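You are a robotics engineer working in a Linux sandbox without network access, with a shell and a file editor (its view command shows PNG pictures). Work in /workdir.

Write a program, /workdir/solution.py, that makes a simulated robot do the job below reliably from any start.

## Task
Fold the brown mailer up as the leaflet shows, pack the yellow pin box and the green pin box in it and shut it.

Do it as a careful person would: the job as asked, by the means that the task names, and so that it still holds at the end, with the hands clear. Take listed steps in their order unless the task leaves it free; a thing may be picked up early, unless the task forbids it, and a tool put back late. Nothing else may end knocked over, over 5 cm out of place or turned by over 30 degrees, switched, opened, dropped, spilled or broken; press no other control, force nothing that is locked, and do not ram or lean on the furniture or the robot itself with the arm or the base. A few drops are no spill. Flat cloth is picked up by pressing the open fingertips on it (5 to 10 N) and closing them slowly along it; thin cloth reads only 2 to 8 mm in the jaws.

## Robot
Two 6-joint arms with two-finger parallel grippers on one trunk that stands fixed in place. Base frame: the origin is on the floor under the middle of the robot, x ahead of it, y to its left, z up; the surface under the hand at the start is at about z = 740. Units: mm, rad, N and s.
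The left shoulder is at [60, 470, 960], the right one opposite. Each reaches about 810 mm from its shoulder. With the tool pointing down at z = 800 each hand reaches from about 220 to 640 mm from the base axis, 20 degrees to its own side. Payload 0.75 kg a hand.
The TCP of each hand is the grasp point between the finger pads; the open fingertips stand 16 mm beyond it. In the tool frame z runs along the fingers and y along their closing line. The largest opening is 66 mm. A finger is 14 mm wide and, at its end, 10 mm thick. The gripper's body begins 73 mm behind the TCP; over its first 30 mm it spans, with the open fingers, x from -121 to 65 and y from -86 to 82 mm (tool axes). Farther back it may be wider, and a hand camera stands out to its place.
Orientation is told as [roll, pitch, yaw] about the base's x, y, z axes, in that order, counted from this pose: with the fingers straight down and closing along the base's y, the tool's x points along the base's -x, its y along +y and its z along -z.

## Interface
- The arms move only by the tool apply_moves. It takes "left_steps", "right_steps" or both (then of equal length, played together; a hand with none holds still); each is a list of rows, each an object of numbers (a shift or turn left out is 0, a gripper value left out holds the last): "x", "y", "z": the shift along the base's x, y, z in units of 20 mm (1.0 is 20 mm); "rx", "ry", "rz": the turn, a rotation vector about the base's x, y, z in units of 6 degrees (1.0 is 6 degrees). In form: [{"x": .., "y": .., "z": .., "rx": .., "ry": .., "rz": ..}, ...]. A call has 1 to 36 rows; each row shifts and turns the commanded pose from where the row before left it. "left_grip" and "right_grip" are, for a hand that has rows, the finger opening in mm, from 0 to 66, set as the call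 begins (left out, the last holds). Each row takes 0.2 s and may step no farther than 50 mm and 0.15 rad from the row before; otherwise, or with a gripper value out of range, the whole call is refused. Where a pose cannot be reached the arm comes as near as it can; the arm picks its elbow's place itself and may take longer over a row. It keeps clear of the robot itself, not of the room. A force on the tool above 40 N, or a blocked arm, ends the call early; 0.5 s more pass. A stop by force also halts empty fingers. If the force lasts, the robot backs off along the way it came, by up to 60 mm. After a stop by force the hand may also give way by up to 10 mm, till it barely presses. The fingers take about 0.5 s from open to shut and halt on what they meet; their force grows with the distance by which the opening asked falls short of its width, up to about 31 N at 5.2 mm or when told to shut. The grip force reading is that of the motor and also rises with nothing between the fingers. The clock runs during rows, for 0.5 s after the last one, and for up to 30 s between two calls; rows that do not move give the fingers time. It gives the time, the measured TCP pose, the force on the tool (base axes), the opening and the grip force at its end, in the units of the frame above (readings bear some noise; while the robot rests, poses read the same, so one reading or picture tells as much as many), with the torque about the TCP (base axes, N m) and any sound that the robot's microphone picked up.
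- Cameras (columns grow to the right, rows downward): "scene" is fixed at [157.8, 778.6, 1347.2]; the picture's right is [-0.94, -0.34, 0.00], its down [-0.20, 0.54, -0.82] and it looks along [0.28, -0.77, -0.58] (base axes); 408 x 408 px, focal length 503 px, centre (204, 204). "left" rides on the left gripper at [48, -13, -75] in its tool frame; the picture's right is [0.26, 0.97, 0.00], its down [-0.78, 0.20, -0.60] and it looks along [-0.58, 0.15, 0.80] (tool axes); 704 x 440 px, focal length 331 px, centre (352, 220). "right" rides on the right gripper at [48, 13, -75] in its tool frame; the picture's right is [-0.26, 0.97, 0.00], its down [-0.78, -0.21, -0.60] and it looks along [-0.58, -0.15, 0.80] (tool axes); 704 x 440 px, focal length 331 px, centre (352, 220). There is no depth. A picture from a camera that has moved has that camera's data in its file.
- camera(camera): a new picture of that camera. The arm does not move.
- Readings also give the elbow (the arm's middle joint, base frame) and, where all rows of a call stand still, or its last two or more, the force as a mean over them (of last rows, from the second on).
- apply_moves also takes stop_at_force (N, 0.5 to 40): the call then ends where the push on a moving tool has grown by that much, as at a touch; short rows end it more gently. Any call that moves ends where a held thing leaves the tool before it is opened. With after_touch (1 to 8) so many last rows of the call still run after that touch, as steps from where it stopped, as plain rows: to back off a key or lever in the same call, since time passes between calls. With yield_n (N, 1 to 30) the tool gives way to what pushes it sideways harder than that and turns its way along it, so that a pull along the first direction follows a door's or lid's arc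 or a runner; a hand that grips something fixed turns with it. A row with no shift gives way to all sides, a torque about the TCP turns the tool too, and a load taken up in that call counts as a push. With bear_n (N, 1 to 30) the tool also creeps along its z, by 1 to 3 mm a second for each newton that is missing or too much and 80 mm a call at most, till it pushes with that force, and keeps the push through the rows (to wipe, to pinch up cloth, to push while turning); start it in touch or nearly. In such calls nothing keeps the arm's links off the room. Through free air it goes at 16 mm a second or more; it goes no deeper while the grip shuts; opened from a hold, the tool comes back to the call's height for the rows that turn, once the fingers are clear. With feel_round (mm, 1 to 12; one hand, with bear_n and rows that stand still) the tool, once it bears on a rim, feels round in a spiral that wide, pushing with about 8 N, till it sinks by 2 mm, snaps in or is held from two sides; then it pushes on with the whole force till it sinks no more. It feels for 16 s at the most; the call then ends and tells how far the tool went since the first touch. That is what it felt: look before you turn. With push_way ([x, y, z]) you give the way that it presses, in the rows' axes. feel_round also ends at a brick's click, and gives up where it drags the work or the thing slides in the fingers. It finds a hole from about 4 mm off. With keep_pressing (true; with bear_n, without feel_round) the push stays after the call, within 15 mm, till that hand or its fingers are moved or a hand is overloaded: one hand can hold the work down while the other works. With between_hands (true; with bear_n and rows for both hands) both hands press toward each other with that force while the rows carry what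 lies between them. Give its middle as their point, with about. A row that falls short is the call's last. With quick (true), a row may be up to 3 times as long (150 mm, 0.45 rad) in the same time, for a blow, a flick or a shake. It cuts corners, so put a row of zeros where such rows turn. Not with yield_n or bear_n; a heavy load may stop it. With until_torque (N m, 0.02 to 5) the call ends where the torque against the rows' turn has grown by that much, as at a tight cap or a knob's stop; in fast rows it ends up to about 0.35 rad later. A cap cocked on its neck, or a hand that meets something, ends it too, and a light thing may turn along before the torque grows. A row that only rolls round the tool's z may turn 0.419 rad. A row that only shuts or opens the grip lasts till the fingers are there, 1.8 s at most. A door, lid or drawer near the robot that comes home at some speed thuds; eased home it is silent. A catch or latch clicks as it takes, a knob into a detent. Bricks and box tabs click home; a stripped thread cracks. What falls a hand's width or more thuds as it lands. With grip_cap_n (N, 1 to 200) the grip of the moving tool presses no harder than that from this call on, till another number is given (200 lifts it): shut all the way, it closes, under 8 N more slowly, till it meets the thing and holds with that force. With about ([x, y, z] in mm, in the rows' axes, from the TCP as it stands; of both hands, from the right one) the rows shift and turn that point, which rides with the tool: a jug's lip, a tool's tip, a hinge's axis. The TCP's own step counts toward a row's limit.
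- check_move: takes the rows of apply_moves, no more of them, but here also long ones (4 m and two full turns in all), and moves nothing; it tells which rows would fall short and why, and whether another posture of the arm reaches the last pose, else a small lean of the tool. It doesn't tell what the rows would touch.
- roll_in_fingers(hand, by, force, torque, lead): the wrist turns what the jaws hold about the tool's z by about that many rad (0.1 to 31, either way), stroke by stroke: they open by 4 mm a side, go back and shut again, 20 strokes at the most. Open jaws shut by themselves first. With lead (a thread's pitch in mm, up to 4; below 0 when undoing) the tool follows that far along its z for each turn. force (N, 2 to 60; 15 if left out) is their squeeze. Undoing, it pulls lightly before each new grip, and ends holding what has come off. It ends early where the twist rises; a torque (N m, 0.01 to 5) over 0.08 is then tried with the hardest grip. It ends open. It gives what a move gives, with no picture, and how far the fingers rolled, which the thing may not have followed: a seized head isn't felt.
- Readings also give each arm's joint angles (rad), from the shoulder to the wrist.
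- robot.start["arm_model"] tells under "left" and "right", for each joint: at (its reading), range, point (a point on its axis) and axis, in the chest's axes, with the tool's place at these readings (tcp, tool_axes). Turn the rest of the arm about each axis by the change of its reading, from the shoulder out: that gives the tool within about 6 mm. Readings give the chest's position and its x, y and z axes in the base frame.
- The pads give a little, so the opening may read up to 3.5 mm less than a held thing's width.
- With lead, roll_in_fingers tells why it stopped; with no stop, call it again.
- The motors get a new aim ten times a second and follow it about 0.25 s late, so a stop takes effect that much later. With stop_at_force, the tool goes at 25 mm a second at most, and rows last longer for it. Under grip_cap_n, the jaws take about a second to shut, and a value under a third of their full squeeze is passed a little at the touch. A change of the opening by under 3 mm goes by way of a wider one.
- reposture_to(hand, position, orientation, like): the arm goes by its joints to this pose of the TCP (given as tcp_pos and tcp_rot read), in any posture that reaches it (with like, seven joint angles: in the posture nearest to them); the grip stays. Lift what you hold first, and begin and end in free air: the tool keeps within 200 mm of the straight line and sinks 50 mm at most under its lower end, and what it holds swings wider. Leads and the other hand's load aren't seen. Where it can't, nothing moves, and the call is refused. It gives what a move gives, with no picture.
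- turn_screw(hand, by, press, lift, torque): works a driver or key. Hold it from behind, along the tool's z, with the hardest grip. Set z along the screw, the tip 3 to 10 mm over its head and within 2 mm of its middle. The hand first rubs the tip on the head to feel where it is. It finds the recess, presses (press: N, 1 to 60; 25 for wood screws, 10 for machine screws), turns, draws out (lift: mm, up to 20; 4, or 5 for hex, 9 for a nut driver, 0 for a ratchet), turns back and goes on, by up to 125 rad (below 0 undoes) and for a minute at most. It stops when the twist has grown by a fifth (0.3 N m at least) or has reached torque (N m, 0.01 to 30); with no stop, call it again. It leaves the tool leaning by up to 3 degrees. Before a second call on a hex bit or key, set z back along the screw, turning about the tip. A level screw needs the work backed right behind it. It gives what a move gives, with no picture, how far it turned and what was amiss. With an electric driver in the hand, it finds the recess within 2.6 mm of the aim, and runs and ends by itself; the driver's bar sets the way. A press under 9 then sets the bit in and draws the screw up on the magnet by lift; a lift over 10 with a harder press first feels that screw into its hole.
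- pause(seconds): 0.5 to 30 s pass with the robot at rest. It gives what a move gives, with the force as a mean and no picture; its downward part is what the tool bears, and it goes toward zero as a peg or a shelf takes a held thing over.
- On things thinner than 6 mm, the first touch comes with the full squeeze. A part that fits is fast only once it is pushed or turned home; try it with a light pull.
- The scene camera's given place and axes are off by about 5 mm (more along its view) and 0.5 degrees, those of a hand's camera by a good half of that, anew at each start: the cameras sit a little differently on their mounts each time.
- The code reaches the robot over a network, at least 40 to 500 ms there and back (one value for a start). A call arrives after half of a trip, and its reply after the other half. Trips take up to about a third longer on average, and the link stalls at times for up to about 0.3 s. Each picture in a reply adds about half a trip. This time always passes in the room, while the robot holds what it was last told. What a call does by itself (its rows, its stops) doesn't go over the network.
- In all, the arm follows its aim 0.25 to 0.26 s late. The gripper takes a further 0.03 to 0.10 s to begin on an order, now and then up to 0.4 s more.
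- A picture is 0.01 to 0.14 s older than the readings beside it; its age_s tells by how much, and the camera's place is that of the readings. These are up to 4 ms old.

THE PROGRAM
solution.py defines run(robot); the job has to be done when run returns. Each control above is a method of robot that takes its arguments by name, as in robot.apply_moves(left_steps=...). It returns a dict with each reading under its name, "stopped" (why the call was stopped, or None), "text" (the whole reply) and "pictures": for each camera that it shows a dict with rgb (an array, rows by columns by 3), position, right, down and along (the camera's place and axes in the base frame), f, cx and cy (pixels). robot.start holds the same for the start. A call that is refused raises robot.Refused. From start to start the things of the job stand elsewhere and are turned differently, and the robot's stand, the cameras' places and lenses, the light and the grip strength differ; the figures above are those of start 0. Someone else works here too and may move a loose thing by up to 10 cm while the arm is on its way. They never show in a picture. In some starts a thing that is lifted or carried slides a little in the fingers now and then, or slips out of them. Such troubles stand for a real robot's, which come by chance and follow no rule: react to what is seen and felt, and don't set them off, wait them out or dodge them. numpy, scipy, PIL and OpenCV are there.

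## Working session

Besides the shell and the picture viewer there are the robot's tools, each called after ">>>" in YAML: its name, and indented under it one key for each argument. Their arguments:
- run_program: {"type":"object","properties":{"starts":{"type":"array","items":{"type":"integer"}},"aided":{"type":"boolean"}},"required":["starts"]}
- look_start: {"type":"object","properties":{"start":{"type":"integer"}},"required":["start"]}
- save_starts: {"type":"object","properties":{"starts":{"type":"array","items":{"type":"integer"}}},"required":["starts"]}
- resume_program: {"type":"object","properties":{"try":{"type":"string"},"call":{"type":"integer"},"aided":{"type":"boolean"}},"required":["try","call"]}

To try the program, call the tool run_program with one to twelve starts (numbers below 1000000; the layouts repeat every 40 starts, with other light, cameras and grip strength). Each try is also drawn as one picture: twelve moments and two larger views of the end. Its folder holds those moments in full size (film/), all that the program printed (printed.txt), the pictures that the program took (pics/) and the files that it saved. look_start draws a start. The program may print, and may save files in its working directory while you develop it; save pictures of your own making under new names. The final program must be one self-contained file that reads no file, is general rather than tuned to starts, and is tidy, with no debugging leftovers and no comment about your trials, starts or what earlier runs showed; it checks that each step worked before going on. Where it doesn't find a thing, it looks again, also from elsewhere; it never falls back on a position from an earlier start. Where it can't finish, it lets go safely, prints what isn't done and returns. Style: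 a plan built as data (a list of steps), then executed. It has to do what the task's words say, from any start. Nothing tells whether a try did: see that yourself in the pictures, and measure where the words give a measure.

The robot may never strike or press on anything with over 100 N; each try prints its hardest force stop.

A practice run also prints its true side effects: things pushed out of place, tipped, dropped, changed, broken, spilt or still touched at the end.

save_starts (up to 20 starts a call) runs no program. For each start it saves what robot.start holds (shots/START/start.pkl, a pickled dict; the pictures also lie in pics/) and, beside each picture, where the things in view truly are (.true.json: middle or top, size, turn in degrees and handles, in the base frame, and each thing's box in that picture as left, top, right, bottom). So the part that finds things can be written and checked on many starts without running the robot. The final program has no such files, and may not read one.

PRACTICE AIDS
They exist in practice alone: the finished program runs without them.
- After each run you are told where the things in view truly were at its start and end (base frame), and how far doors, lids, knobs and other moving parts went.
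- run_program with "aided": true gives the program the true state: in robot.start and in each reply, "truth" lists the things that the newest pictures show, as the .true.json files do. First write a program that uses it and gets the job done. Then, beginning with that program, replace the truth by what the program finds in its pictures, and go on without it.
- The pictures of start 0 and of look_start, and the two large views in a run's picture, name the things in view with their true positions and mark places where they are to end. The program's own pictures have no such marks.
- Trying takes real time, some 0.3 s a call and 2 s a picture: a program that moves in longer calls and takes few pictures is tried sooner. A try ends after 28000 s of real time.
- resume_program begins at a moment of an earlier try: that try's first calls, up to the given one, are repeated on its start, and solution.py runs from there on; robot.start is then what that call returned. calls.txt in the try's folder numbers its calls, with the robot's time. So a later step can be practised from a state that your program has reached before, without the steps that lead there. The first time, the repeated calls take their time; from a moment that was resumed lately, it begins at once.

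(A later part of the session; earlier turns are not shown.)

>>> run_program:
  starts: [38,5,22]
  aided: true

```text
start 38: the program ran to its end; ended at 869 s after 480 calls; force stops 0; side effects: none; picture: runs/060_start38/film.png
truly, at the start (base frame, mm): brown mailer middle [343.0, 13.0, 741.0], turned -92.0 degrees; yellow pin box middle [388.0, 283.0, 748.0], turned -130.0 degrees; brown mailer inside top [347.0, 12.0, 743.0], turned -92.0 degrees; green pin box middle [416.0, -288.0, 748.0], turned 139.0 degrees; brown mailer left outer wall middle [347.0, 133.0, 741.0], turned to -0.0 degrees (shut 90.0, open 0.0); brown mailer left wall top middle [348.0, 164.0, 741.0], turned to -0.0 degrees (shut 90.0, open 0.0); brown mailer left front ear middle [269.0, 127.0, 741.0], turned to -0.0 degrees (shut 90.0, open 0.0); brown mailer left inner wall middle [349.0, 194.0, 741.0], turned to -0.0 degrees (shut 90.0, open 0.0); brown mailer left back ear middle [424.0, 123.0, 741.0], turned to 0.0 degrees (shut 90.0, open 0.0); brown mailer front wall middle [265.0, 15.0, 741.0], turned to 0.0 degrees (shut 90.0, open 0.0); brown mailer back wall middle [423.0, 10.0, 741.0], turned to -0.0 degrees (shut 90.0, open 0.0); brown mailer left lid wing middle [503.0, 110.0, 741.0], turned to 0.0 degrees (shut 90.0, open 0.0); brown mailer right wall top middle [339.0, -139.0, 741.0], turned to -0.0 degrees (shut 90.0, open 0.0); brown mailer right outer wall middle [340.0, -108.0, 741.0], turned to -0.0 degrees (shut 90.0, open 0.0); brown mailer right inner wall middle [338.0, -169.0, 741.0], turned to -0.0 degrees (shut 90.0, open 0.0); brown mailer right back ear middle [418.0, -102.0, 741.0], turned to 0.0 degrees (shut 90.0, open 0.0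)
truly, at the end (base frame, mm): brown mailer middle [355.0, -3.0, 741.0], turned -79.0 degrees; brown mailer left wall top middle [338.0, 86.0, 797.0], turned to 85.9 degrees (shut 90.0, open 0.0); brown mailer right wall top middle [371.0, -91.0, 797.0], turned to 89.8 degrees (shut 90.0, open 0.0); brown mailer left outer wall middle [337.0, 89.0, 769.0], turned to 89.5 degrees (shut 90.0, open 0.0); brown mailer left inner wall middle [339.0, 82.0, 770.0], turned to 93.4 degrees (shut 90.0, open 0.0); brown mailer left lid wing middle [340.0, 75.0, 776.0], turned to 100.1 degrees (shut 90.0, open 0.0); brown mailer right outer wall middle [372.0, -94.0, 769.0], turned to 89.5 degrees (shut 90.0, open 0.0); brown mailer right inner wall middle [371.0, -87.0, 770.0], turned to 89.4 degrees (shut 90.0, open 0.0); brown mailer right lid wing middle [369.0, -80.0, 776.0], turned to 99.8 degrees (shut 90.0, open 0.0); brown mailer lid middle [355.0, -2.0, 795.0], turned to 89.8 degrees (shut 90.0, open 0.0); brown mailer tuck flap middle [307.0, -12.0, 770.0], turned to 89.8 degrees (shut 90.0, open 0.0); brown mailer front wall middle [304.0, -12.0, 769.0], turned to 89.0 degrees (shut 90.0, open 0.0); brown mailer back wall middle [405.0, 7.0, 769.0], turned to 91.4 degrees (shut 90.0, open 0.0); leaflet middle [705.0, -109.0, 873.0], turned -94.0 degrees
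truly, parts that move: brown mailer left outer wall turns from 90 (shut) to 0 (open) degrees: -0 at the start, -2.1 to 90.5 on the way, 89.5 at the end; brown mailer left wall top turns from 90 (shut) to 0 (open) degrees: -0 at the start, -0 to 89.9 on the way, 85.9 at the end; brown mailer left front ear turns from 90 (shut) to 0 (open) degrees: -0 at the start, -35.6 to 172 on the way, 89.4 at the end; brown mailer left inner wall turns from 90 (shut) to 0 (open) degrees: -0 at the start, -0 to 113.4 on the way, 93.4 at the end; brown mailer left back ear turns from 90 (shut) to 0 (open) degrees: 0 at the start, -45.8 to 172 on the way, 89.5 at the end; brown mailer front wall turns from 90 (shut) to 0 (open) degrees: 0 at the start, 0 to 141.4 on the way, 89 at the end; brown mailer back wall turns from 90 (shut) to 0 (open) degrees: -0 at the start, -0 to 151.1 on the way, 91.4 at the end; brown mailer left lid wing turns from 90 (shut) to 0 (open) degrees: 0 at the start, -33.9 to 172 on the way, 100.1 at the end
DONE

start 5: the program ran to its end; ended at 466 s after 264 calls; force stops 0; side effects: none; picture: runs/060_start5/film.png
truly, at the start (base frame, mm): brown mailer middle [283.0, -135.0, 741.0], turned -68.0 degrees; yellow pin box middle [443.0, 101.0, 748.0], turned -19.0 degrees; brown mailer inside top [287.0, -134.0, 743.0], turned -68.0 degrees; green pin box middle [270.0, -427.0, 748.0], turned -149.0 degrees; brown mailer left lid wing middle [390.0, 19.0, 741.0], turned to 0.0 degrees (shut 90.0, open 0.0); brown mailer left back ear middle [313.0, -2.0, 741.0], turned to 0.0 degrees (shut 90.0, open 0.0); brown mailer lid middle [428.0, -76.0, 741.0], turned to -0.0 degrees (shut 90.0, open 0.0); brown mailer left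 outer wall middle [238.0, -23.0, 741.0], turned to -0.0 degrees (shut 90.0, open 0.0); brown mailer left wall top middle [226.0, 6.0, 741.0], turned to -0.0 degrees (shut 90.0, open 0.0); brown mailer back wall middle [357.0, -105.0, 741.0], turned to -0.0 degrees (shut 90.0, open 0.0); brown mailer left inner wall middle [215.0, 33.0, 741.0], turned to -0.0 degrees (shut 90.0, open 0.0); brown mailer tuck flap middle [496.0, -48.0, 741.0], turned to -0.0 degrees (shut 90.0, open 0.0); brown mailer left front ear middle [169.0, -60.0, 741.0], turned to -0.0 degrees (shut 90.0, open 0.0); brown mailer right inner wall middle [352.0, -303.0, 741.0], turned to -0.0 degrees (shut 90.0, open 0.0); brown mailer right wall top middle [341.0, -276.0, 741.0], turned to -0.0 degrees (shut 90.0, open 0.0); brown mailer right lid wing middle [467.0, -170.0, 741.0], turned to 0.0 degrees (shut 90.0, open 0.0)
truly, at the end (base frame, mm): brown mailer middle [419.0, -34.0, 741.0], turned -85.0 degrees; yellow pin box middle [314.0, 245.0, 748.0], turned -180.0 degrees; brown mailer inside top [423.0, -34.0, 743.0], turned -85.0 degrees; green pin box middle [270.0, -427.0, 748.0], turned -149.0 degrees; brown mailer right front ear middle [364.0, -149.0, 767.0], turned to -32.5 degrees (shut 90.0, open 0.0); brown mailer right inner wall middle [435.0, -216.0, 742.0], turned to 0.0 degrees (shut 90.0, open 0.0); brown mailer right lid wing middle [500.0, -129.0, 845.0], turned to 0.0 degrees (shut 90.0, open 0.0); brown mailer left inner wall middle [402.0, 147.0, 742.0], turned to -0.0 degrees (shut 90.0, open 0.0); brown mailer right wall top middle [433.0, -186.0, 742.0], turned to 0.8 degrees (shut 90.0, open 0.0); brown mailer left lid wing middle [484.0, 74.0, 844.0], turned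 to -6.7 degrees (shut 90.0, open 0.0); brown mailer right outer wall middle [430.0, -155.0, 742.0], turned to 0.0 degrees (shut 90.0, open 0.0); brown mailer left wall top middle [405.0, 117.0, 742.0], turned to 0.6 degrees (shut 90.0, open 0.0); brown mailer right back ear middle [461.0, -121.0, 771.0], turned to 90.0 degrees (shut 90.0, open 0.0); brown mailer left outer wall middle [408.0, 86.0, 742.0], turned to 0.2 degrees (shut 90.0, open 0.0); brown mailer left back ear middle [445.0, 58.0, 771.0], turned to 90.4 degrees (shut 90.0, open 0.0); brown mailer left front ear middle [336.0, 52.0, 766.0], turned to -80.3 degrees (shut 90.0, open 0.0)
truly, parts that move: brown mailer left lid wing turns from 90 (shut) to 0 (open) degrees: 0 at the start, -28.4 to 0.2 on the way, -6.7 at the end; brown mailer left back ear turns from 90 (shut) to 0 (open) degrees: 0 at the start, -28.4 to 172 on the way, 90.4 at the end; brown mailer lid turns from 90 (shut) to 0 (open) degrees: -0 at the start, -18.5 to 4.6 on the way, -1.2 at the end; brown mailer left outer wall turns from 90 (shut) to 0 (open) degrees: -0 at the start, -0.1 to 2 on the way, 0.2 at the end; brown mailer left wall top turns from 90 (shut) to 0 (open) degrees: -0 at the start, -0 to 1.1 on the way, 0.6 at the end; brown mailer back wall turns from 90 (shut) to 0 (open) degrees: -0 at the start, -0 to 147 on the way, 79.3 at the end; brown mailer left inner wall turns from 90 (shut) to 0 (open) degrees: -0 at the start, -0 to -0 on the way, -0 at the end; brown mailer tuck flap turns from 90 (shut) to 0 (open) degrees: -0 at the start, -0 to 0.1 on the way, 0.1 at the end
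FAILED 8 fold the left front ear in the left hand has missed the left front ear

start 22: the program ran to its end; ended at 906 s after 513 calls; force stops 0; side effects: none; picture: runs/060_start22/film.png
truly, at the start (base frame, mm): brown mailer middle [380.0, -181.0, 741.0], turned -102.0 degrees; yellow pin box middle [381.0, 189.0, 748.0], turned -129.0 degrees; brown mailer inside top [384.0, -182.0, 743.0], turned -102.0 degrees; green pin box middle [576.0, -444.0, 748.0], turned 150.0 degrees; brown mailer left front ear middle [328.0, -55.0, 741.0], turned to -0.0 degrees (shut 90.0, open 0.0); brown mailer left wall top middle [412.0, -33.0, 741.0], turned to -0.0 degrees (shut 90.0, open 0.0); brown mailer left outer wall middle [406.0, -63.0, 741.0], turned to -0.0 degrees (shut 90.0, open 0.0); brown mailer left inner wall middle [419.0, -4.0, 741.0], turned to -0.0 degrees (shut 90.0, open 0.0); brown mailer front wall middle [303.0, -165.0, 741.0], turned to 0.0 degrees (shut 90.0, open 0.0); brown mailer left back ear middle [480.0, -88.0, 741.0], turned to 0.0 degrees (shut 90.0, open 0.0); brown mailer right back ear middle [432.0, -308.0, 741.0], turned to 0.0 degrees (shut 90.0, open 0.0); brown mailer right inner wall middle [342.0, -359.0, 741.0], turned to -0.0 degrees (shut 90.0, open 0.0); brown mailer back wall middle [458.0, -198.0, 741.0], turned to -0.0 degrees (shut 90.0, open 0.0); brown mailer right outer wall middle [354.0, -300.0, 741.0], turned to -0.0 degrees (shut 90.0, open 0.0); brown mailer right lid wing middle [512.0, -314.0, 741.0], turned to 0.0 degrees (shut 90.0, open 0.0); brown mailer left lid wing middle [555.0, -115.0, 741.0], turned to 0.0 degrees (shut 90.0, open 0.0)
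truly, at the end (base frame, mm): brown mailer middle [398.0, -30.0, 741.0], turned -84.0 degrees; yellow pin box middle [395.0, 10.0, 751.0], turned -172.0 degrees; brown mailer inside top [402.0, -29.0, 743.0], turned -84.0 degrees; green pin box middle [413.0, -63.0, 751.0], turned -170.0 degrees; brown mailer left lid wing middle [411.0, 51.0, 842.0], turned to 99.6 degrees (shut 90.0, open 0.0); brown mailer left wall top middle [388.0, 60.0, 797.0], turned to 86.8 degrees (shut 90.0, open 0.0); brown mailer right lid wing middle [429.0, -112.0, 842.0], turned to 80.7 degrees (shut 90.0, open 0.0); brown mailer right wall top middle [409.0, -119.0, 796.0], turned to 94.9 degrees (shut 90.0, open 0.0); brown mailer right front ear middle [379.0, -122.0, 768.0], turned to 89.4 degrees (shut 90.0, open 0.0); brown mailer left outer wall middle [388.0, 63.0, 769.0], turned to 89.5 degrees (shut 90.0, open 0.0); brown mailer left inner wall middle [389.0, 56.0, 770.0], turned to 92.4 degrees (shut 90.0, open 0.0); brown mailer right outer wall middle [409.0, -122.0, 769.0], turned to 89.5 degrees (shut 90.0, open 0.0); brown mailer right inner wall middle [408.0, -115.0, 769.0], turned to 84.4 degrees (shut 90.0, open 0.0); brown mailer tuck flap middle [406.0, -29.0, 901.0], turned to 62.9 degrees (shut 90.0, open 0.0); brown mailer lid middle [439.0, -25.0, 846.0], turned to 9.9 degrees (shut 90.0, open 0.0); brown mailer front wall middle [347.0, -35.0, 769.0], turned to 89.7 degrees (shut 90.0, open 0.0)
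truly, parts that move: brown mailer left front ear turns from 90 (shut) to 0 (open) degrees: -0 at the start, -25 to 172 on the way, 89.4 at the end; brown mailer left wall top turns from 90 (shut) to 0 (open) degrees: -0 at the start, -0.2 to 99.1 on the way, 86.8 at the end; brown mailer left outer wall turns from 90 (shut) to 0 (open) degrees: -0 at the start, -0.1 to 90.6 on the way, 89.5 at the end; brown mailer left inner wall turns from 90 (shut) to 0 (open) degrees: -0 at the start, -0 to 112.2 on the way, 92.4 at the end; brown mailer front wall turns from 90 (shut) to 0 (open) degrees: 0 at the start, -0.1 to 141.5 on the way, 89.7 at the end; brown mailer left back ear turns from 90 (shut) to 0 (open) degrees: 0 at the start, -37.8 to 172 on the way, 89.4 at the end; brown mailer right back ear turns from 90 (shut) to 0 (open) degrees: 0 at the start, -37.2 to 172 on the way, 89.5 at the end; brown mailer right inner wall turns from 90 (shut) to 0 (open) degrees: -0 at the start, -0 to 113.3 on the way, 84.4 at the end
FAILED 17 shut the lid the mailer does not slide into place
```

```bash
cd /workdir && for s in 38 5 22; do echo "--- $s"; cut -c1-230 runs/060_start$s/brief.txt; done
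```

```text
--- 38
survey shift (5.6,-0.5,2.0) -1.1 (2.0,0.0,-0.2,-4.2,-3.2,1.5) (-2.0,-0.1,-0.0,2.8,1.0,-0.6)
0  and the pin boxes #12 t12 x0  M=(343,13,741)/-2/0
1 llow pin box aside #23 t34 x1  M=(343,13,741)/-2/0
2 reen pin box aside #34 t56 x1  M=(343,13,741)/-2/0
survey shift (5.4,0.2,2.4) -1.2 (2.0,-0.1,-0.2,-4.2,-3.2,1.6) (-2.0,-0.1,-0.0,2.8,1.0,-0.8)
3 the blank straight #53 t83 x0  M=(316,-20,742)/1/0
4 d the back wall up #133 t271 x2 ?B=90 ?L=-3 lbe=-24 rbe=-20 lw=-17 rw=-6 M=(296,-21,742)/-7/0
5  the front wall up #186 t389 x1 ?F=84 ?B=82 lfe=-18 lbe=-24 rbe=-20 lw=-17 rw=-7 M=(426,-16,741)/8/0
6 e left back ear in #211 t425 x1 ?F=84 ?B=88 lfe=-18 lbe=91 rbe=-20 lw=-17 rw=-6 M=(407,-23,741)/3/0
#220 TROUBLE the right hand has missed the right back ear ['fold_ear:1015', 'pinch:667'] ?F=84 B=83 L=6 lfe=-18 lbe=91 rbe=-34 lw=9 rw=-6 M=(398,-12,742)/-3/0
7  right back ear in #252 t487 x2 ?F=84 ?B=89 lfe=-18 lbe=91 rbe=92 rw=-6 M=(401,-18,741)/2/0
8  left front ear in #268 t510 x1 ?F=84 ?B=88 lfe=90 lbe=91 rbe=92 rw=-6 M=(406,-18,741)/3/0
9 right front ear in #286 t536 x1 ?F=85 ?B=86 lfe=90 rfe=90 lbe=91 rbe=92 rw=-6 M=(407,-15,741)/4/0
10 right side wall in #315 t586 x1 ?F=90 ?B=86 lfe=90 rfe=89 lbe=91 rbe=89 ro=90 rt=79 ri=100 rw=-9 M=(408,-15,741)/5/0
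11  left side wall in #354 t646 x1 ?F=90 ?B=84 lfe=89 rfe=89 lbe=90 rbe=90 lo=90 lt=79 li=100 ro=90 rt=80 ri=99 rw=-9 M=(400,-20,741)/3/0
12 the yellow pin box #387 t699 x1 ?F=90 ?B=84 lfe=89 rfe=89 lbe=89 rbe=89 lo=90 lt=86 li=93 ro=90 rt=90 ri=89 rw=-9 M=(352,-16,741)/-1/0
13  the green pin box #407 t736 x1 ?F=90 ?B=84 lfe=89 rfe=89 lbe=89 rbe=89 lo=90 lt=86 li=93 ro=90 rt=90 ri=89 rw=-9 M=(352,-17,741)/-1/0
14 bend the tuck flap #427 t777 x1 ?F=90 ?B=84 ?T=57 lfe=89 rfe=89 lbe=89 rbe=89 lo=90 lt=86 li=93 ro=90 rt=90 ri=89 rw=-12 M=(353,-13,741)/0/0
15 bend the left wing #444 t804 x1 ?F=90 ?B=88 ?T=57 lfe=89 rfe=89 lbe=89 rbe=89 lo=90 lt=86 li=93 ro=90 rt=90 ri=89 lw=100 rw=-12 M=(356,-12,741)/1/0
16 end the right wing #462 t833 x1 ?F=90 ?B=88 ?T=57 lfe=89 rfe=89 lbe=89 rbe=89 lo=90 lt=86 li=93 ro=90 rt=90 ri=89 lw=100 rw=100 M=(354,-7,741)/1/0
17 shut the lid #480 t868 x1 ?F=89 ?B=91 L=90 ?T=90 lfe=89 ?rfe=89 lbe=90 rbe=89 lo=90 lt=86 li=93 ro=90 rt=90 ri=89 lw=100 rw=100 M=(355,-3,741)/11/0
--- 5
survey shift (-1.5,-3.0,1.3) -0.0 (-0.7,-0.2,-0.2,2.8,0.9,-1.8) (0.2,-0.0,-0.0,-2.4,1.0,-1.6)
0  and the pin boxes #12 t11 x0  M=(283,-135,741)/22/0
1 llow pin box aside #24 t37 x1  M=(283,-135,741)/22/0
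survey shift (-1.7,-2.6,1.2) -0.1 (-0.7,-0.2,-0.2,2.8,1.0,-1.8) (0.3,0.0,0.0,-2.4,0.9,-1.6)
3 the blank straight #43 t63 x0  M=(319,-26,742)/2/0
4 d the back wall up #91 t172 x1 ?B=87 lbe=-13 rbe=-13 lw=-14 M=(304,-31,741)/-7/0
5  the front wall up #157 t323 x1 ?F=93 ?B=80 ?L=-2 lfe=-38 rfe=-33 lbe=-13 rbe=-13 lw=-13 M=(435,-5,741)/6/0
6 e left back ear in #181 t354 x1 ?F=92 ?B=87 lfe=-38 rfe=-33 lbe=91 rbe=-13 lw=-13 M=(409,-19,742)/1/0
7  right back ear in #198 t378 x1 ?F=92 ?B=88 lfe=-38 rfe=-32 lbe=91 rbe=90 lw=-7 M=(414,-20,741)/2/0
#207 TROUBLE the left hand has missed the left front ear ['fold_ear:1015', 'pinch:667'] F=94 B=83 lfe=-140 rfe=-32 lbe=90 rbe=90 ?lw=-7 M=(424,-30,742)/-4/0
#231 TROUBLE the left hand has missed the left front ear ['fold_ear:1015', 'pinch:667'] F=89 B=81 lfe=-140 rfe=-32 lbe=90 rbe=90 ?lw=-7 M=(423,-25,742)/-3/0
#256 TROUBLE the left hand has missed the left front ear ['fold_ear:1015', 'pinch:667'] F=89 B=80 lfe=-140 rfe=-32 lbe=90 rbe=90 ?lw=-7 M=(416,-20,742)/0/0
FAILED 8 fold the left front ear in the left hand has missed the left front ear
--- 22
survey shift (1.6,-6.6,2.3) -0.6 (0.3,0.1,0.0,1.0,-2.6,2.0) (1.4,-0.1,-0.1,-5.9,0.4,2.9)
0  and the pin boxes #12 t14 x0  M=(380,-181,741)/-12/0
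1 llow pin box aside #22 t35 x1  M=(380,-181,741)/-12/0
survey shift (4.0,-5.2,2.2) -0.5 (0.4,-0.0,0.0,0.9,-2.6,1.9) (1.5,-0.0,-0.1,-5.9,0.3,3.2)
3 the blank straight #48 t77 x0  M=(318,-14,742)/-1/0
4 d the back wall up #96 t197 x1 ?B=90 ?L=-2 lbe=-18 rbe=-18 M=(305,-19,742)/-7/0
5  the front wall up #156 t328 x1 ?F=84 ?B=83 lfe=-8 lbe=-18 rbe=-18 M=(420,-10,742)/10/0
6 e left back ear in #179 t365 x1 ?F=84 ?B=89 lfe=-8 lbe=93 rbe=-18 M=(409,-15,741)/1/0
7  right back ear in #195 t391 x1 ?F=84 ?B=89 lfe=-8 lbe=93 rbe=91 M=(413,-16,741)/2/0
8  left front ear in #211 t416 x1 ?F=84 ?B=87 lfe=92 lbe=93 rbe=91 M=(415,-16,741)/3/0
9 right front ear in #227 t442 x1 ?F=84 ?B=85 lfe=92 rfe=91 lbe=93 rbe=91 M=(419,-14,741)/4/0
10 right side wall in #263 t502 x1 ?F=90 ?B=89 lfe=92 rfe=89 lbe=93 rbe=89 ro=90 rt=79 ri=100 M=(409,-14,741)/2/0
11  left side wall in #288 t545 x1 ?F=90 ?B=89 lfe=89 rfe=89 lbe=89 rbe=89 lo=90 lt=79 li=100 ro=90 rt=79 ri=100 M=(411,-12,741)/3/0
12 the yellow pin box #315 t593 x1 ?F=90 ?B=89 lfe=89 rfe=89 lbe=89 rbe=89 lo=90 lt=85 li=94 ro=90 rt=92 ri=88 M=(356,-14,741)/3/0
13  the green pin box #332 t624 x1 ?F=90 ?B=89 lfe=89 rfe=89 lbe=89 rbe=89 lo=90 lt=85 li=94 ro=90 rt=92 ri=88 M=(356,-14,741)/3/0
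14 bend the tuck flap #348 t662 x1 ?F=90 ?B=88 ?T=58 lfe=89 rfe=89 lbe=89 rbe=89 lo=90 lt=85 li=94 ro=90 rt=92 ri=88 rw=-8 M=(359,-13,741)/3/0
15 bend the left wing #365 t691 x1 ?F=90 ?B=88 ?T=58 lfe=89 rfe=89 lbe=89 rbe=89 lo=90 lt=85 li=94 ro=90 rt=91 ri=88 lw=100 rw=-7 M=(363,-12,741)/3/0
16 end the right wing #382 t719 x1 ?F=90 ?B=86 ?T=57 lfe=89 rfe=89 lbe=89 rbe=89 lo=90 lt=85 li=94 ro=90 rt=91 ri=88 lw=100 rw=100 M=(366,-8,741)/4/0
#424 TROUBLE the mailer does not slide into place ['bring:758'] ?F=90 ?B=86 ?T=57 lfe=89 rfe=89 lbe=89 rbe=89 lo=90 lt=86 li=93 ro=90 rt=94 ri=85 lw=100 rw=83 M=(367,-36,741)/6/0
#470 TROUBLE the mailer does not slide into place ['bring:758'] ?F=90 ?B=86 ?T=57 lfe=89 rfe=89 lbe=89 rbe=89 lo=90 lt=87 li=93 ro=90 rt=94 ri=85 lw=100 rw=81 M=(367,-37,741)/5/0
FAILED 17 shut the lid the mailer does not slide into place
```

View /workdir/runs/060_start38/film.png

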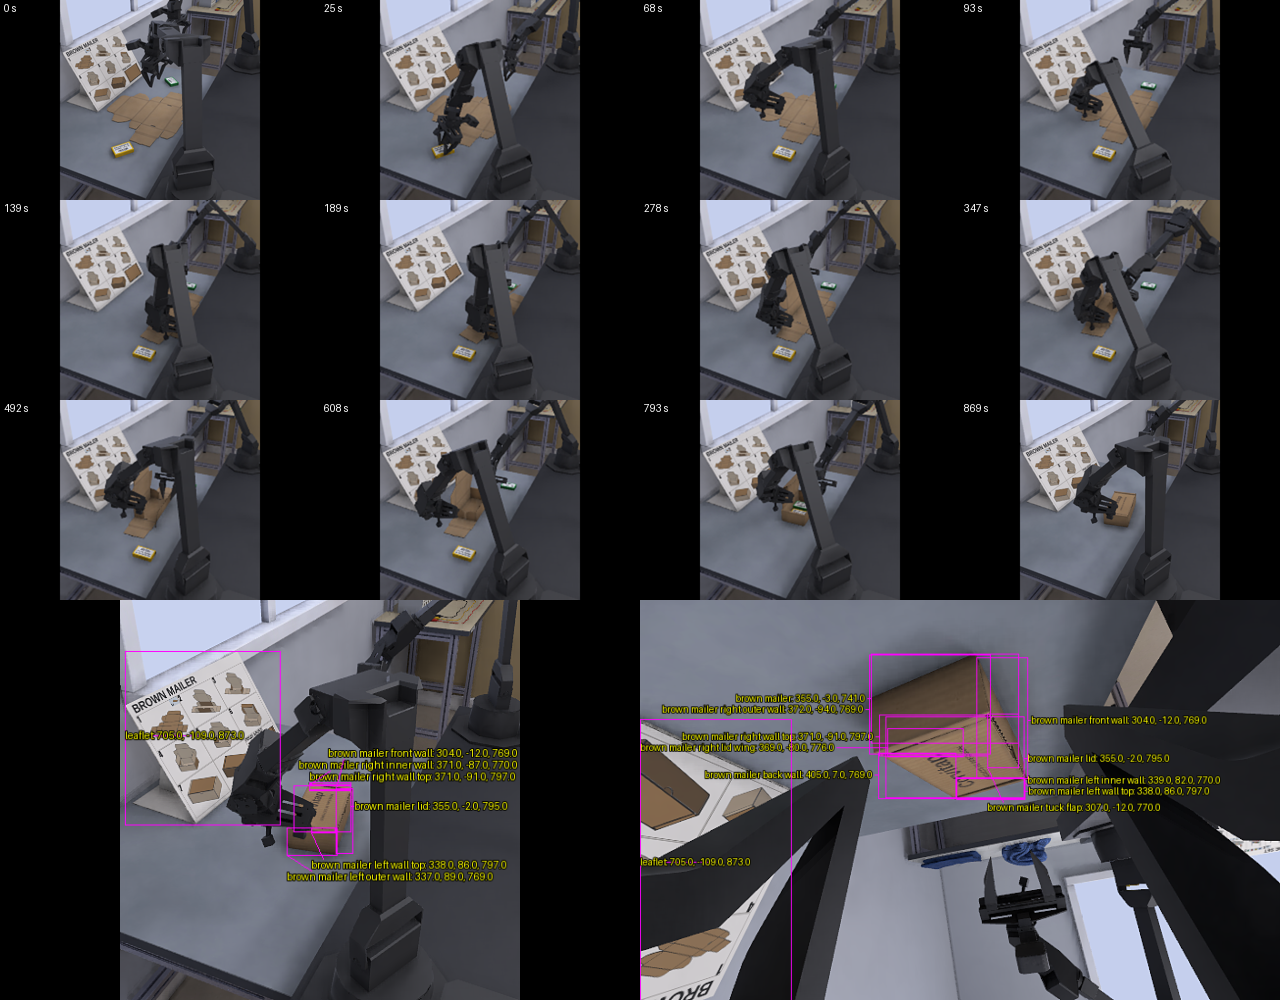

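```bash
cd /workdir && awk -F'[# ]' '$2>=382 && $2<=400' runs/060_start22/log.txt | cut -c1-170; echo; awk -F'[# ]' '$2>=198 && $2<=208' runs/060_start5/log.txt | cut -c1-190; echo; awk -F'[# ]' '$2>=211 && $2<=222' runs/060_start38/log.txt | cut -c1-190
```

```text
#383 slide:741 L(-2,85,70) e(-1,1,-0) F(2,0,4) w0 R(-3,-85,70) e(-3,-1,-1) F(-2,-2,5) w0 | ?F=90 ?B=86 ?T=57 lfe=89 rfe=89 lbe=89 rbe=89 lo=90 lt=85 li=94 ro=90 rt=91 ri=
#384 slide:742 L(-2,84,64) e(-2,0,2) F(-10,8,16) w0 R(-2,-84,61) e(-2,0,-1) F(-9,-2,10) w0 | ?F=90 ?B=86 ?T=57 lfe=90 rfe=89 lbe=90 rbe=89 lo=90 lt=85 li=94 ro=89 rt=91 r
#385 slide:743 L(-10,76,64) e(-3,-2,2) F(3,0,12) w0 R(-26,-87,56) e(-6,2,-6) F(14,9,0) w0 | ?F=90 ?B=86 ?T=57 lfe=89 rfe=89 lbe=89 rbe=89 lo=90 lt=85 li=94 ro=89 rt=92 ri
#386 slide:746 L(2,84,113) e(2,0,1) F(-1,-1,-10) w0 R(1,-84,112) e(1,-1,-0) F(-2,0,-9) w0 | ?F=90 ?B=86 ?T=57 lfe=89 rfe=89 lbe=89 rbe=89 lo=90 lt=85 li=94 ro=90 rt=92 ri
#387 observe:683 L(-20,214,139) e(0,-1,-1) F(11,-6,-5) w66 R(-19,-215,139) e(1,0,-1) F(10,5,-5) w66 | ?F=90 ?B=86 ?T=57 lfe=89 rfe=89 lbe=89 rbe=89 lo=90 lt=85 li=94 ro=9
#390 slide:741 L(-3,87,67) e(-3,3,-3) F(-2,4,6) w0 R(-2,-86,67) e(-2,-2,-4) F(-2,-3,5) w0 | ?F=90 ?B=86 ?T=57 lfe=89 rfe=89 lbe=89 rbe=89 lo=90 lt=85 li=94 ro=90 rt=92 ri
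#391 slide:742 L(-3,85,64) e(-2,1,1) F(-7,10,16) w0 R(-2,-83,60) e(-3,1,-2) F(-8,-4,9) w0 | ?F=90 ?B=86 ?T=57 lfe=90 rfe=89 lbe=90 rbe=89 lo=90 lt=85 li=94 ro=89 rt=92 ri
#392 slide:743 L(0,97,57) e(0,7,-5) F(1,-3,2) w0 R(-27,-76,50) e(-10,1,-12) F(11,5,-5) w0 | ?F=90 ?B=86 ?T=57 lfe=89 rfe=89 lbe=89 rbe=89 lo=90 lt=85 li=94 ro=90 rt=95 ri
#393 slide:746 L(0,83,112) e(0,-1,-0) F(-1,1,-9) w0 R(1,-83,113) e(1,0,1) F(-3,0,-9) w0 | ?F=90 ?B=86 ?T=57 lfe=89 rfe=89 lbe=89 rbe=89 lo=90 lt=85 li=94 ro=90 rt=95 ri=8
#394 observe:683 L(-20,215,140) e(0,0,-0) F(11,-7,-6) w66 R(-21,-213,140) e(-1,2,-0) F(10,5,-5) w66 | ?F=90 ?B=86 ?T=57 lfe=89 rfe=89 lbe=89 rbe=89 lo=90 lt=85 li=94 ro=9
#397 slide:741 L(-3,87,69) e(-2,3,-1) F(1,-1,4) w0 R(-3,-85,69) e(-4,-1,-1) F(-1,-1,5) w0 | ?F=90 ?B=86 ?T=57 lfe=89 rfe=89 lbe=89 rbe=89 lo=90 lt=85 li=94 ro=90 rt=95 ri
#398 slide:742 L(-3,85,64) e(-2,2,2) F(-7,7,14) w0 R(0,-84,62) e(-1,0,-0) F(-9,1,9) w0 | ?F=90 ?B=86 ?T=57 lfe=91 rfe=89 lbe=91 rbe=89 lo=90 lt=85 li=94 ro=90 rt=95 ri=85
#399 slide:743 L(0,110,50) e(-1,9,-12) F(4,-7,-2) w0 R(-35,-66,47) e(-13,-1,-15) F(10,4,-7) w0 | F=90 ?B=86 ?T=57 lfe=89 rfe=89 lbe=89 rbe=89 lo=90 lt=85 li=94 ro=90 rt=9
#400 slide:746 L(0,83,113) e(0,-1,1) F(-1,0,-9) w0 R(1,-84,113) e(1,0,1) F(-2,0,-8) w0 | ?F=90 ?B=86 ?T=57 lfe=89 rfe=89 lbe=89 rbe=89 lo=90 lt=85 li=94 ro=90 rt=94 ri=85

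#199 hold_front:789 R(-49,-59,62) e(0,-1,-0) F(-8,-8,6) w34 | F=92 B=88 ?lfe=-38 rfe=-32 ?lbe=91 rbe=90 lw=-7 M=(414,-20,741)/2/0
#200 hold_front:790 R(-52,-48,37) e(0,0,-1) F(-7,-7,7) w34 | F=92 B=88 lfe=-38 rfe=-32 ?lbe=91 rbe=90 lw=-7 M=(414,-20,741)/2/0
#201 hold_front:791 R(-51,-48,37) e(0,0,-1) F(-6,-8,6) w3 | F=90 B=87 lfe=-38 rfe=-32 ?lbe=91 rbe=90 lw=-7 M=(413,-20,742)/2/0
#202 hold_front:793 R(-51,-48,37) e(0,0,-1) F(-4,-4,7) w3 | F=90 B=87 lfe=-38 rfe=-32 ?lbe=91 rbe=90 lw=-7 M=(414,-20,741)/2/0
#204 fold_ear:1011 L(-111,177,54) e(1,2,1) F(3,-3,4) w44 | F=90 B=87 lfe=-38 rfe=-32 ?lbe=91 rbe=90 ?lw=-7 M=(414,-20,741)/2/0
#205 fold_ear:1012 L(-116,119,26) e(-3,1,-2) F(-9,12,7) w43 | F=90 B=86 lfe=-60 rfe=-32 ?lbe=91 rbe=90 ?lw=-7 M=(416,-21,741)/1/0
#206 fold_ear:1014 L(-58,74,25) e(-6,1,-3) F(-13,16,8) w43 | F=98 B=83 lfe=-140 rfe=-32 lbe=91 rbe=90 ?lw=-7 M=(429,-38,741)/-12/0
#207 fold_ear:1015 L(-55,76,24) e(-3,3,-4) F(-11,15,5) w0 | F=94 B=83 lfe=-140 rfe=-32 lbe=90 rbe=90 ?lw=-7 M=(424,-30,742)/-4/0
#208 get_clear:1338 L(-54,73,25) e(-2,0,-3) F(-2,5,3) w24 R(-51,-49,34) e(1,-1,-4) F(1,0,4) w28 | F=93 B=82 lfe=-84 rfe=-32 lbe=90 rbe=90 ?lw=-7 M=(427,-62,742)/-12/0

#212 hold_back:809 L(56,165,96) e(0,0,-2) F(-12,5,5) w48 | ?F=84 ?B=88 lfe=-18 lbe=91 ?rbe=-20 lw=-17 rw=-6 M=(407,-23,741)/3/0
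#213 hold_back:810 L(51,73,69) e(-1,1,-1) F(-13,9,6) w48 | F=84 B=88 lfe=-18 lbe=91 ?rbe=-20 lw=-17 rw=-6 M=(407,-23,741)/3/0
#214 hold_back:811 L(52,71,70) e(0,-1,-0) F(-10,8,5) w3 | F=84 B=88 lfe=-18 lbe=91 ?rbe=-20 rw=-6 M=(408,-25,742)/5/0
#215 hold_back:812 L(52,71,70) e(0,-1,-0) F(-7,5,7) w3 | F=84 B=88 lfe=-18 lbe=91 ?rbe=-20 rw=-6 M=(409,-25,742)/5/0
#217 fold_ear:1011 R(111,-176,56) e(-2,-1,1) F(-16,-3,7) w43 | ?F=84 B=88 lfe=-18 lbe=91 rbe=-20 rw=-6 M=(409,-25,742)/5/0
#218 fold_ear:1012 R(113,-119,29) e(0,-1,-1) F(-18,-5,8) w43 | ?F=84 B=88 lfe=-18 lbe=91 rbe=-20 rw=-6 M=(409,-25,742)/5/0
#219 fold_ear:1014 R(68,-91,37) e(16,-18,7) F(-12,-22,15) w44 | ?F=84 B=84 L=6 lfe=-18 lbe=91 rbe=-4 lw=9 rw=-6 M=(399,-12,742)/-3/1
#220 fold_ear:1015 R(65,-82,36) e(13,-9,6) F(0,-10,8) w0 | ?F=84 B=83 L=6 lfe=-18 lbe=91 rbe=-34 lw=9 rw=-6 M=(398,-12,742)/-3/0
#221 get_clear:1338 L(55,73,68) e(2,1,-2) F(-4,5,6) w27 R(57,-73,33) e(4,0,3) F(-9,-5,7) w24 | ?F=84 B=78 ?lfe=-18 lbe=91 rbe=-18 rw=-6 M=(374,-2,747)/-1/6
#222 get_clear:1347 L(58,121,92) e(2,-1,-0) F(13,-7,-10) w27 | ?F=84 B=77 ?lfe=-18 lbe=91 rbe=-18 rw=-6 M=(373,-2,747)/0/6
```

```bash
cd /workdir && awk -F'[# ]' '$2>=54 && $2<=133' runs/060_start38/log.txt | cut -c1-170
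```

```text
#54 press_down:766 L(160,50,14) e(0,0,-1) F(-14,10,6) w40 |  M=(316,-20,742)/1/0
#55 press_down:767 L(160,49,8) e(0,-1,2) F(-15,10,8) w40 |  M=(316,-20,742)/1/0
#56 press_down:768 L(160,50,8) e(0,0,1) F(0,-4,14) w40 |  M=(315,-19,742)/1/0
#57 observe:683 R(67,-215,140) e(-2,0,-0) F(-12,-3,1) w66 |  M=(315,-19,742)/1/0
#59 pry:836 R(167,-147,40) e(1,-1,0) F(-17,-14,2) w0 |  M=(315,-19,742)/1/0
#60 pry:837 R(167,-145,5) e(1,0,1) F(1,-1,4) w0 |  M=(315,-19,742)/1/0
#61 pry:838 R(166,-145,-1) e(0,-1,1) F(-11,-10,8) w0 |  M=(315,-19,742)/1/0
#62 pry:839 R(165,-139,-1) e(-1,-3,1) F(-23,-27,11) w0 |  M=(315,-18,742)/1/0
#63 pry:843 R(168,-134,16) e(2,2,4) F(-1,-11,-8) w0 | rw=21 M=(317,-19,742)/2/0
#64 pry:844 R(159,-105,37) e(-7,18,4) F(-16,-14,1) w0 | rw=25 M=(317,-19,742)/2/0
#65 pry:846 R(169,-120,64) e(3,2,2) F(-1,0,-9) w0 | rw=25 M=(317,-19,742)/2/0
#66 observe:683 R(65,-217,140) e(-1,0,0) F(13,7,-6) w66 | rw=25 M=(317,-19,742)/2/0
#68 lift_off:775 L(163,174,64) e(1,-1,1) F(15,-7,-9) w40 | rw=25 M=(316,-17,742)/2/0
#69 observe:683 L(79,214,142) e(1,2,2) F(11,-4,-4) w66 | rw=25 M=(316,-17,742)/2/0
#72 press_down:766 L(-44,85,15) e(-4,1,-0) F(-6,8,6) w50 | ?rw=25 M=(316,-17,742)/2/0
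#73 press_down:767 L(-41,83,9) e(-1,-1,2) F(-6,5,9) w50 | ?rw=25 M=(316,-17,741)/2/0
#74 press_down:768 L(-40,83,9) e(0,-1,0) F(-4,3,9) w50 | ?rw=25 M=(316,-17,741)/2/0
#76 raise_lid:894 R(167,-123,25) e(-1,1,1) F(-14,-8,7) w44 | rw=25 M=(316,-17,741)/2/0
#77 raise_lid:895 R(168,-122,19) e(0,-1,0) F(-13,-7,9) w44 | rw=25 M=(316,-17,741)/2/0
#78 raise_lid:897 R(168,-90,34) e(0,-1,-2) F(-14,-9,6) w44 | rw=40 M=(318,-16,742)/4/0
#79 raise_lid:898 R(164,-100,19) e(-4,3,-2) F(3,3,4) w2 | rw=44 M=(317,-16,742)/4/0
#80 raise_lid:899 R(164,-100,19) e(-4,2,-2) F(2,2,5) w2 | rw=44 M=(317,-16,742)/4/0
#81 raise_lid:902 R(4,-110,110) e(5,-2,4) F(10,2,5) w2 | B=101 L=-5 rw=-40 M=(290,-16,741)/-8/0
#83 raise_lid:904 R(84,-107,108) e(-6,5,-3) F(0,5,3) w2 | B=61 L=8 lfe=2 lo=3 rw=-10 M=(305,-13,746)/0/3
#84 raise_lid:905 R(84,-107,108) e(-6,5,-4) F(0,0,0) w36 | B=59 rw=-8 M=(305,-13,742)/0/0
#85 raise_lid:906 R(97,-166,110) e(-1,0,2) F(13,3,-13) w36 | B=54 rw=-8 M=(305,-14,742)/0/0
#86 observe:683 R(-29,-214,137) e(0,0,-3) F(12,5,-6) w66 | B=54 ?rw=-8 M=(305,-14,742)/0/0
#88 crease_back:917 R(102,-159,29) e(-1,-1,2) F(-13,-6,8) w0 | B=54 rw=-8 M=(305,-14,742)/0/0
#89 crease_back:919 R(100,-77,30) e(2,-3,-1) F(-14,-11,8) w0 | B=62 rw=-10 M=(306,-13,743)/1/1
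#90 crease_back:925 R(62,-76,39) e(-1,-2,-6) F(17,5,-10) w0 | B=82 lfe=2 lo=2 rw=-8 M=(303,-15,745)/-1/2
#91 crease_back:925 R(32,-74,36) e(-2,-6,-14) F(17,5,-11) w0 | F=2 B=86 rw=-9 M=(286,-16,743)/-10/2
#92 crease_back:925 R(20,-72,30) e(2,-4,-8) F(16,5,-6) w0 | B=97 rw=-9 M=(282,-17,741)/-13/0
#93 crease_back:925 R(17,-71,21) e(9,-3,2) F(10,-1,10) w0 | B=105 rw=-9 M=(282,-17,741)/-13/0
#94 crease_back:927 R(9,-69,18) e(1,-1,-2) F(6,0,12) w0 | B=122 rw=-9 M=(281,-17,741)/-13/0
#95 crease_back:927 R(6,-69,17) e(-2,-1,-3) F(0,-3,7) w0 | B=128 rw=-9 M=(280,-17,741)/-14/0
#97 crease_back:929 R(90,-162,42) e(0,1,0) F(14,8,-11) w0 | B=73 rw=-8 M=(279,-16,742)/-14/0
#98 lift_off:775 L(-31,175,62) e(0,0,-2) F(8,-5,-10) w50 | B=73 rw=-8 M=(279,-16,741)/-14/0
#99 observe:683 L(-22,216,140) e(0,1,0) F(-1,0,-10) w66 R(-19,-215,139) e(0,0,-1) F(12,5,-5) w66 | ?B=73 rw=-8 M=(279,-16,741)/-14/0
#102 slide:741 L(-14,140,15) e(-1,1,-0) F(-9,5,7) w0 R(8,-184,11) e(0,0,-0) F(2,5,6) w0 | ?B=73 rw=-8 M=(279,-16,741)/-14/0
#103 slide:742 L(-14,141,7) e(-1,1,0) F(-11,8,18) w0 R(7,-185,2) e(-1,-2,-2) F(-3,-11,14) w0 | ?B=73 rw=-8 M=(280,-17,742)/-14/0
#104 slide:743 L(-12,135,7) e(0,-1,0) F(-9,6,11) w0 R(90,-175,2) e(0,-4,-1) F(-9,-11,8) w0 | ?B=73 rw=-8 M=(301,-24,742)/-6/0
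#105 slide:746 L(-15,138,60) e(0,-1,3) F(4,-5,-9) w0 R(9,-182,53) e(-1,1,0) F(-3,-1,-10) w0 | ?B=73 rw=-8 M=(301,-23,742)/-6/0
#106 observe:683 L(-20,215,137) e(0,0,-3) F(11,-7,-5) w66 R(-19,-214,139) e(1,1,-1) F(14,6,-5) w66 | ?B=73 rw=-8 M=(301,-23,742)/-6/0
#109 slide:741 L(-13,138,13) e(1,-2,-2) F(-5,6,6) w0 R(34,-181,12) e(0,-1,-3) F(-8,-6,7) w0 | ?B=73 rw=-8 M=(301,-23,742)/-6/0
#110 slide:742 L(-13,139,7) e(1,0,0) F(3,0,13) w0 R(33,-182,5) e(-1,-3,-2) F(-8,-9,15) w0 | ?B=73 rw=-8 M=(301,-23,742)/-6/0
#111 slide:743 L(-15,141,7) e(1,0,0) F(11,-10,4) w0 R(67,-175,5) e(1,-4,-2) F(-10,-5,6) w0 | ?B=73 rw=-8 M=(303,-21,742)/-4/0
#112 slide:746 L(-15,138,58) e(0,-2,0) F(-1,1,-8) w0 R(35,-181,59) e(0,-1,2) F(2,1,-11) w0 | B=70 rw=-8 M=(302,-19,742)/-4/0
#113 observe:683 L(-23,213,138) e(-3,-2,-2) F(9,-7,-4) w66 R(-20,-214,140) e(0,1,-0) F(11,7,-6) w66 | ?B=70 rw=-8 M=(302,-19,742)/-4/0
#116 press_down:766 L(-39,85,16) e(1,1,1) F(-6,6,7) w50 | B=70 rw=-8 M=(302,-19,742)/-4/0
#117 press_down:767 L(-40,83,9) e(0,-1,2) F(-5,7,9) w50 | B=70 rw=-8 M=(302,-19,741)/-4/0
#118 press_down:768 L(-40,83,9) e(0,-1,0) F(5,-3,17) w50 | B=70 rw=-8 M=(302,-19,741)/-4/0
#120 crease_back:917 R(91,-159,37) e(-2,-1,1) F(-11,-6,7) w0 | B=70 rw=-8 M=(302,-19,741)/-4/0
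#121 crease_back:919 R(88,-76,38) e(1,-2,-1) F(-11,-8,8) w0 | B=71 rw=-8 M=(302,-19,741)/-4/0
#122 crease_back:925 R(58,-75,39) e(-5,0,-5) F(16,8,-13) w0 | B=93 rw=-6 M=(302,-19,742)/-4/0
#123 crease_back:925 R(33,-72,41) e(-2,-4,-9) F(16,7,-12) w0 | B=117 rw=-6 M=(298,-21,742)/-6/0
#124 crease_back:925 R(22,-71,35) e(3,-3,-3) F(15,6,-6) w0 | B=132 lw=-6 rw=-6 M=(297,-21,741)/-7/0
#125 crease_back:925 R(20,-69,30) e(12,-1,10) F(8,-2,19) w0 | B=138 L=-2 lbe=-5 rbe=-5 lw=-15 rw=-6 M=(297,-21,741)/-7/0
#126 crease_back:927 R(18,-69,27) e(10,-1,8) F(9,0,18) w0 | B=142 L=-2 lbe=-16 rbe=-16 lw=-23 rw=-6 M=(297,-21,741)/-7/0
#127 crease_back:927 R(16,-69,24) e(8,-1,5) F(13,2,25) w0 | B=146 L=-2 lbe=-26 rbe=-26 lw=-28 rw=-6 M=(297,-21,741)/-7/0
#129 crease_back:929 R(90,-162,44) e(0,1,3) F(13,6,-12) w0 | ?B=151 ?L=-3 lbe=-24 rbe=-20 lw=-17 rw=-6 M=(296,-21,741)/-7/0
#130 lift_off:775 L(-44,177,63) e(-1,2,-0) F(8,-6,-11) w50 | B=90 ?L=-3 lbe=-24 rbe=-20 lw=-17 rw=-6 M=(296,-21,742)/-7/0
#131 observe:683 L(-32,213,139) e(0,-1,-1) F(-1,1,-10) w66 R(-2,-218,140) e(0,-2,-0) F(12,5,-4) w66 | ?B=90 ?L=-3 lbe=-24 rbe=-20 lw=-17 rw=-6 M=(296,-21,742)/-7/0
```

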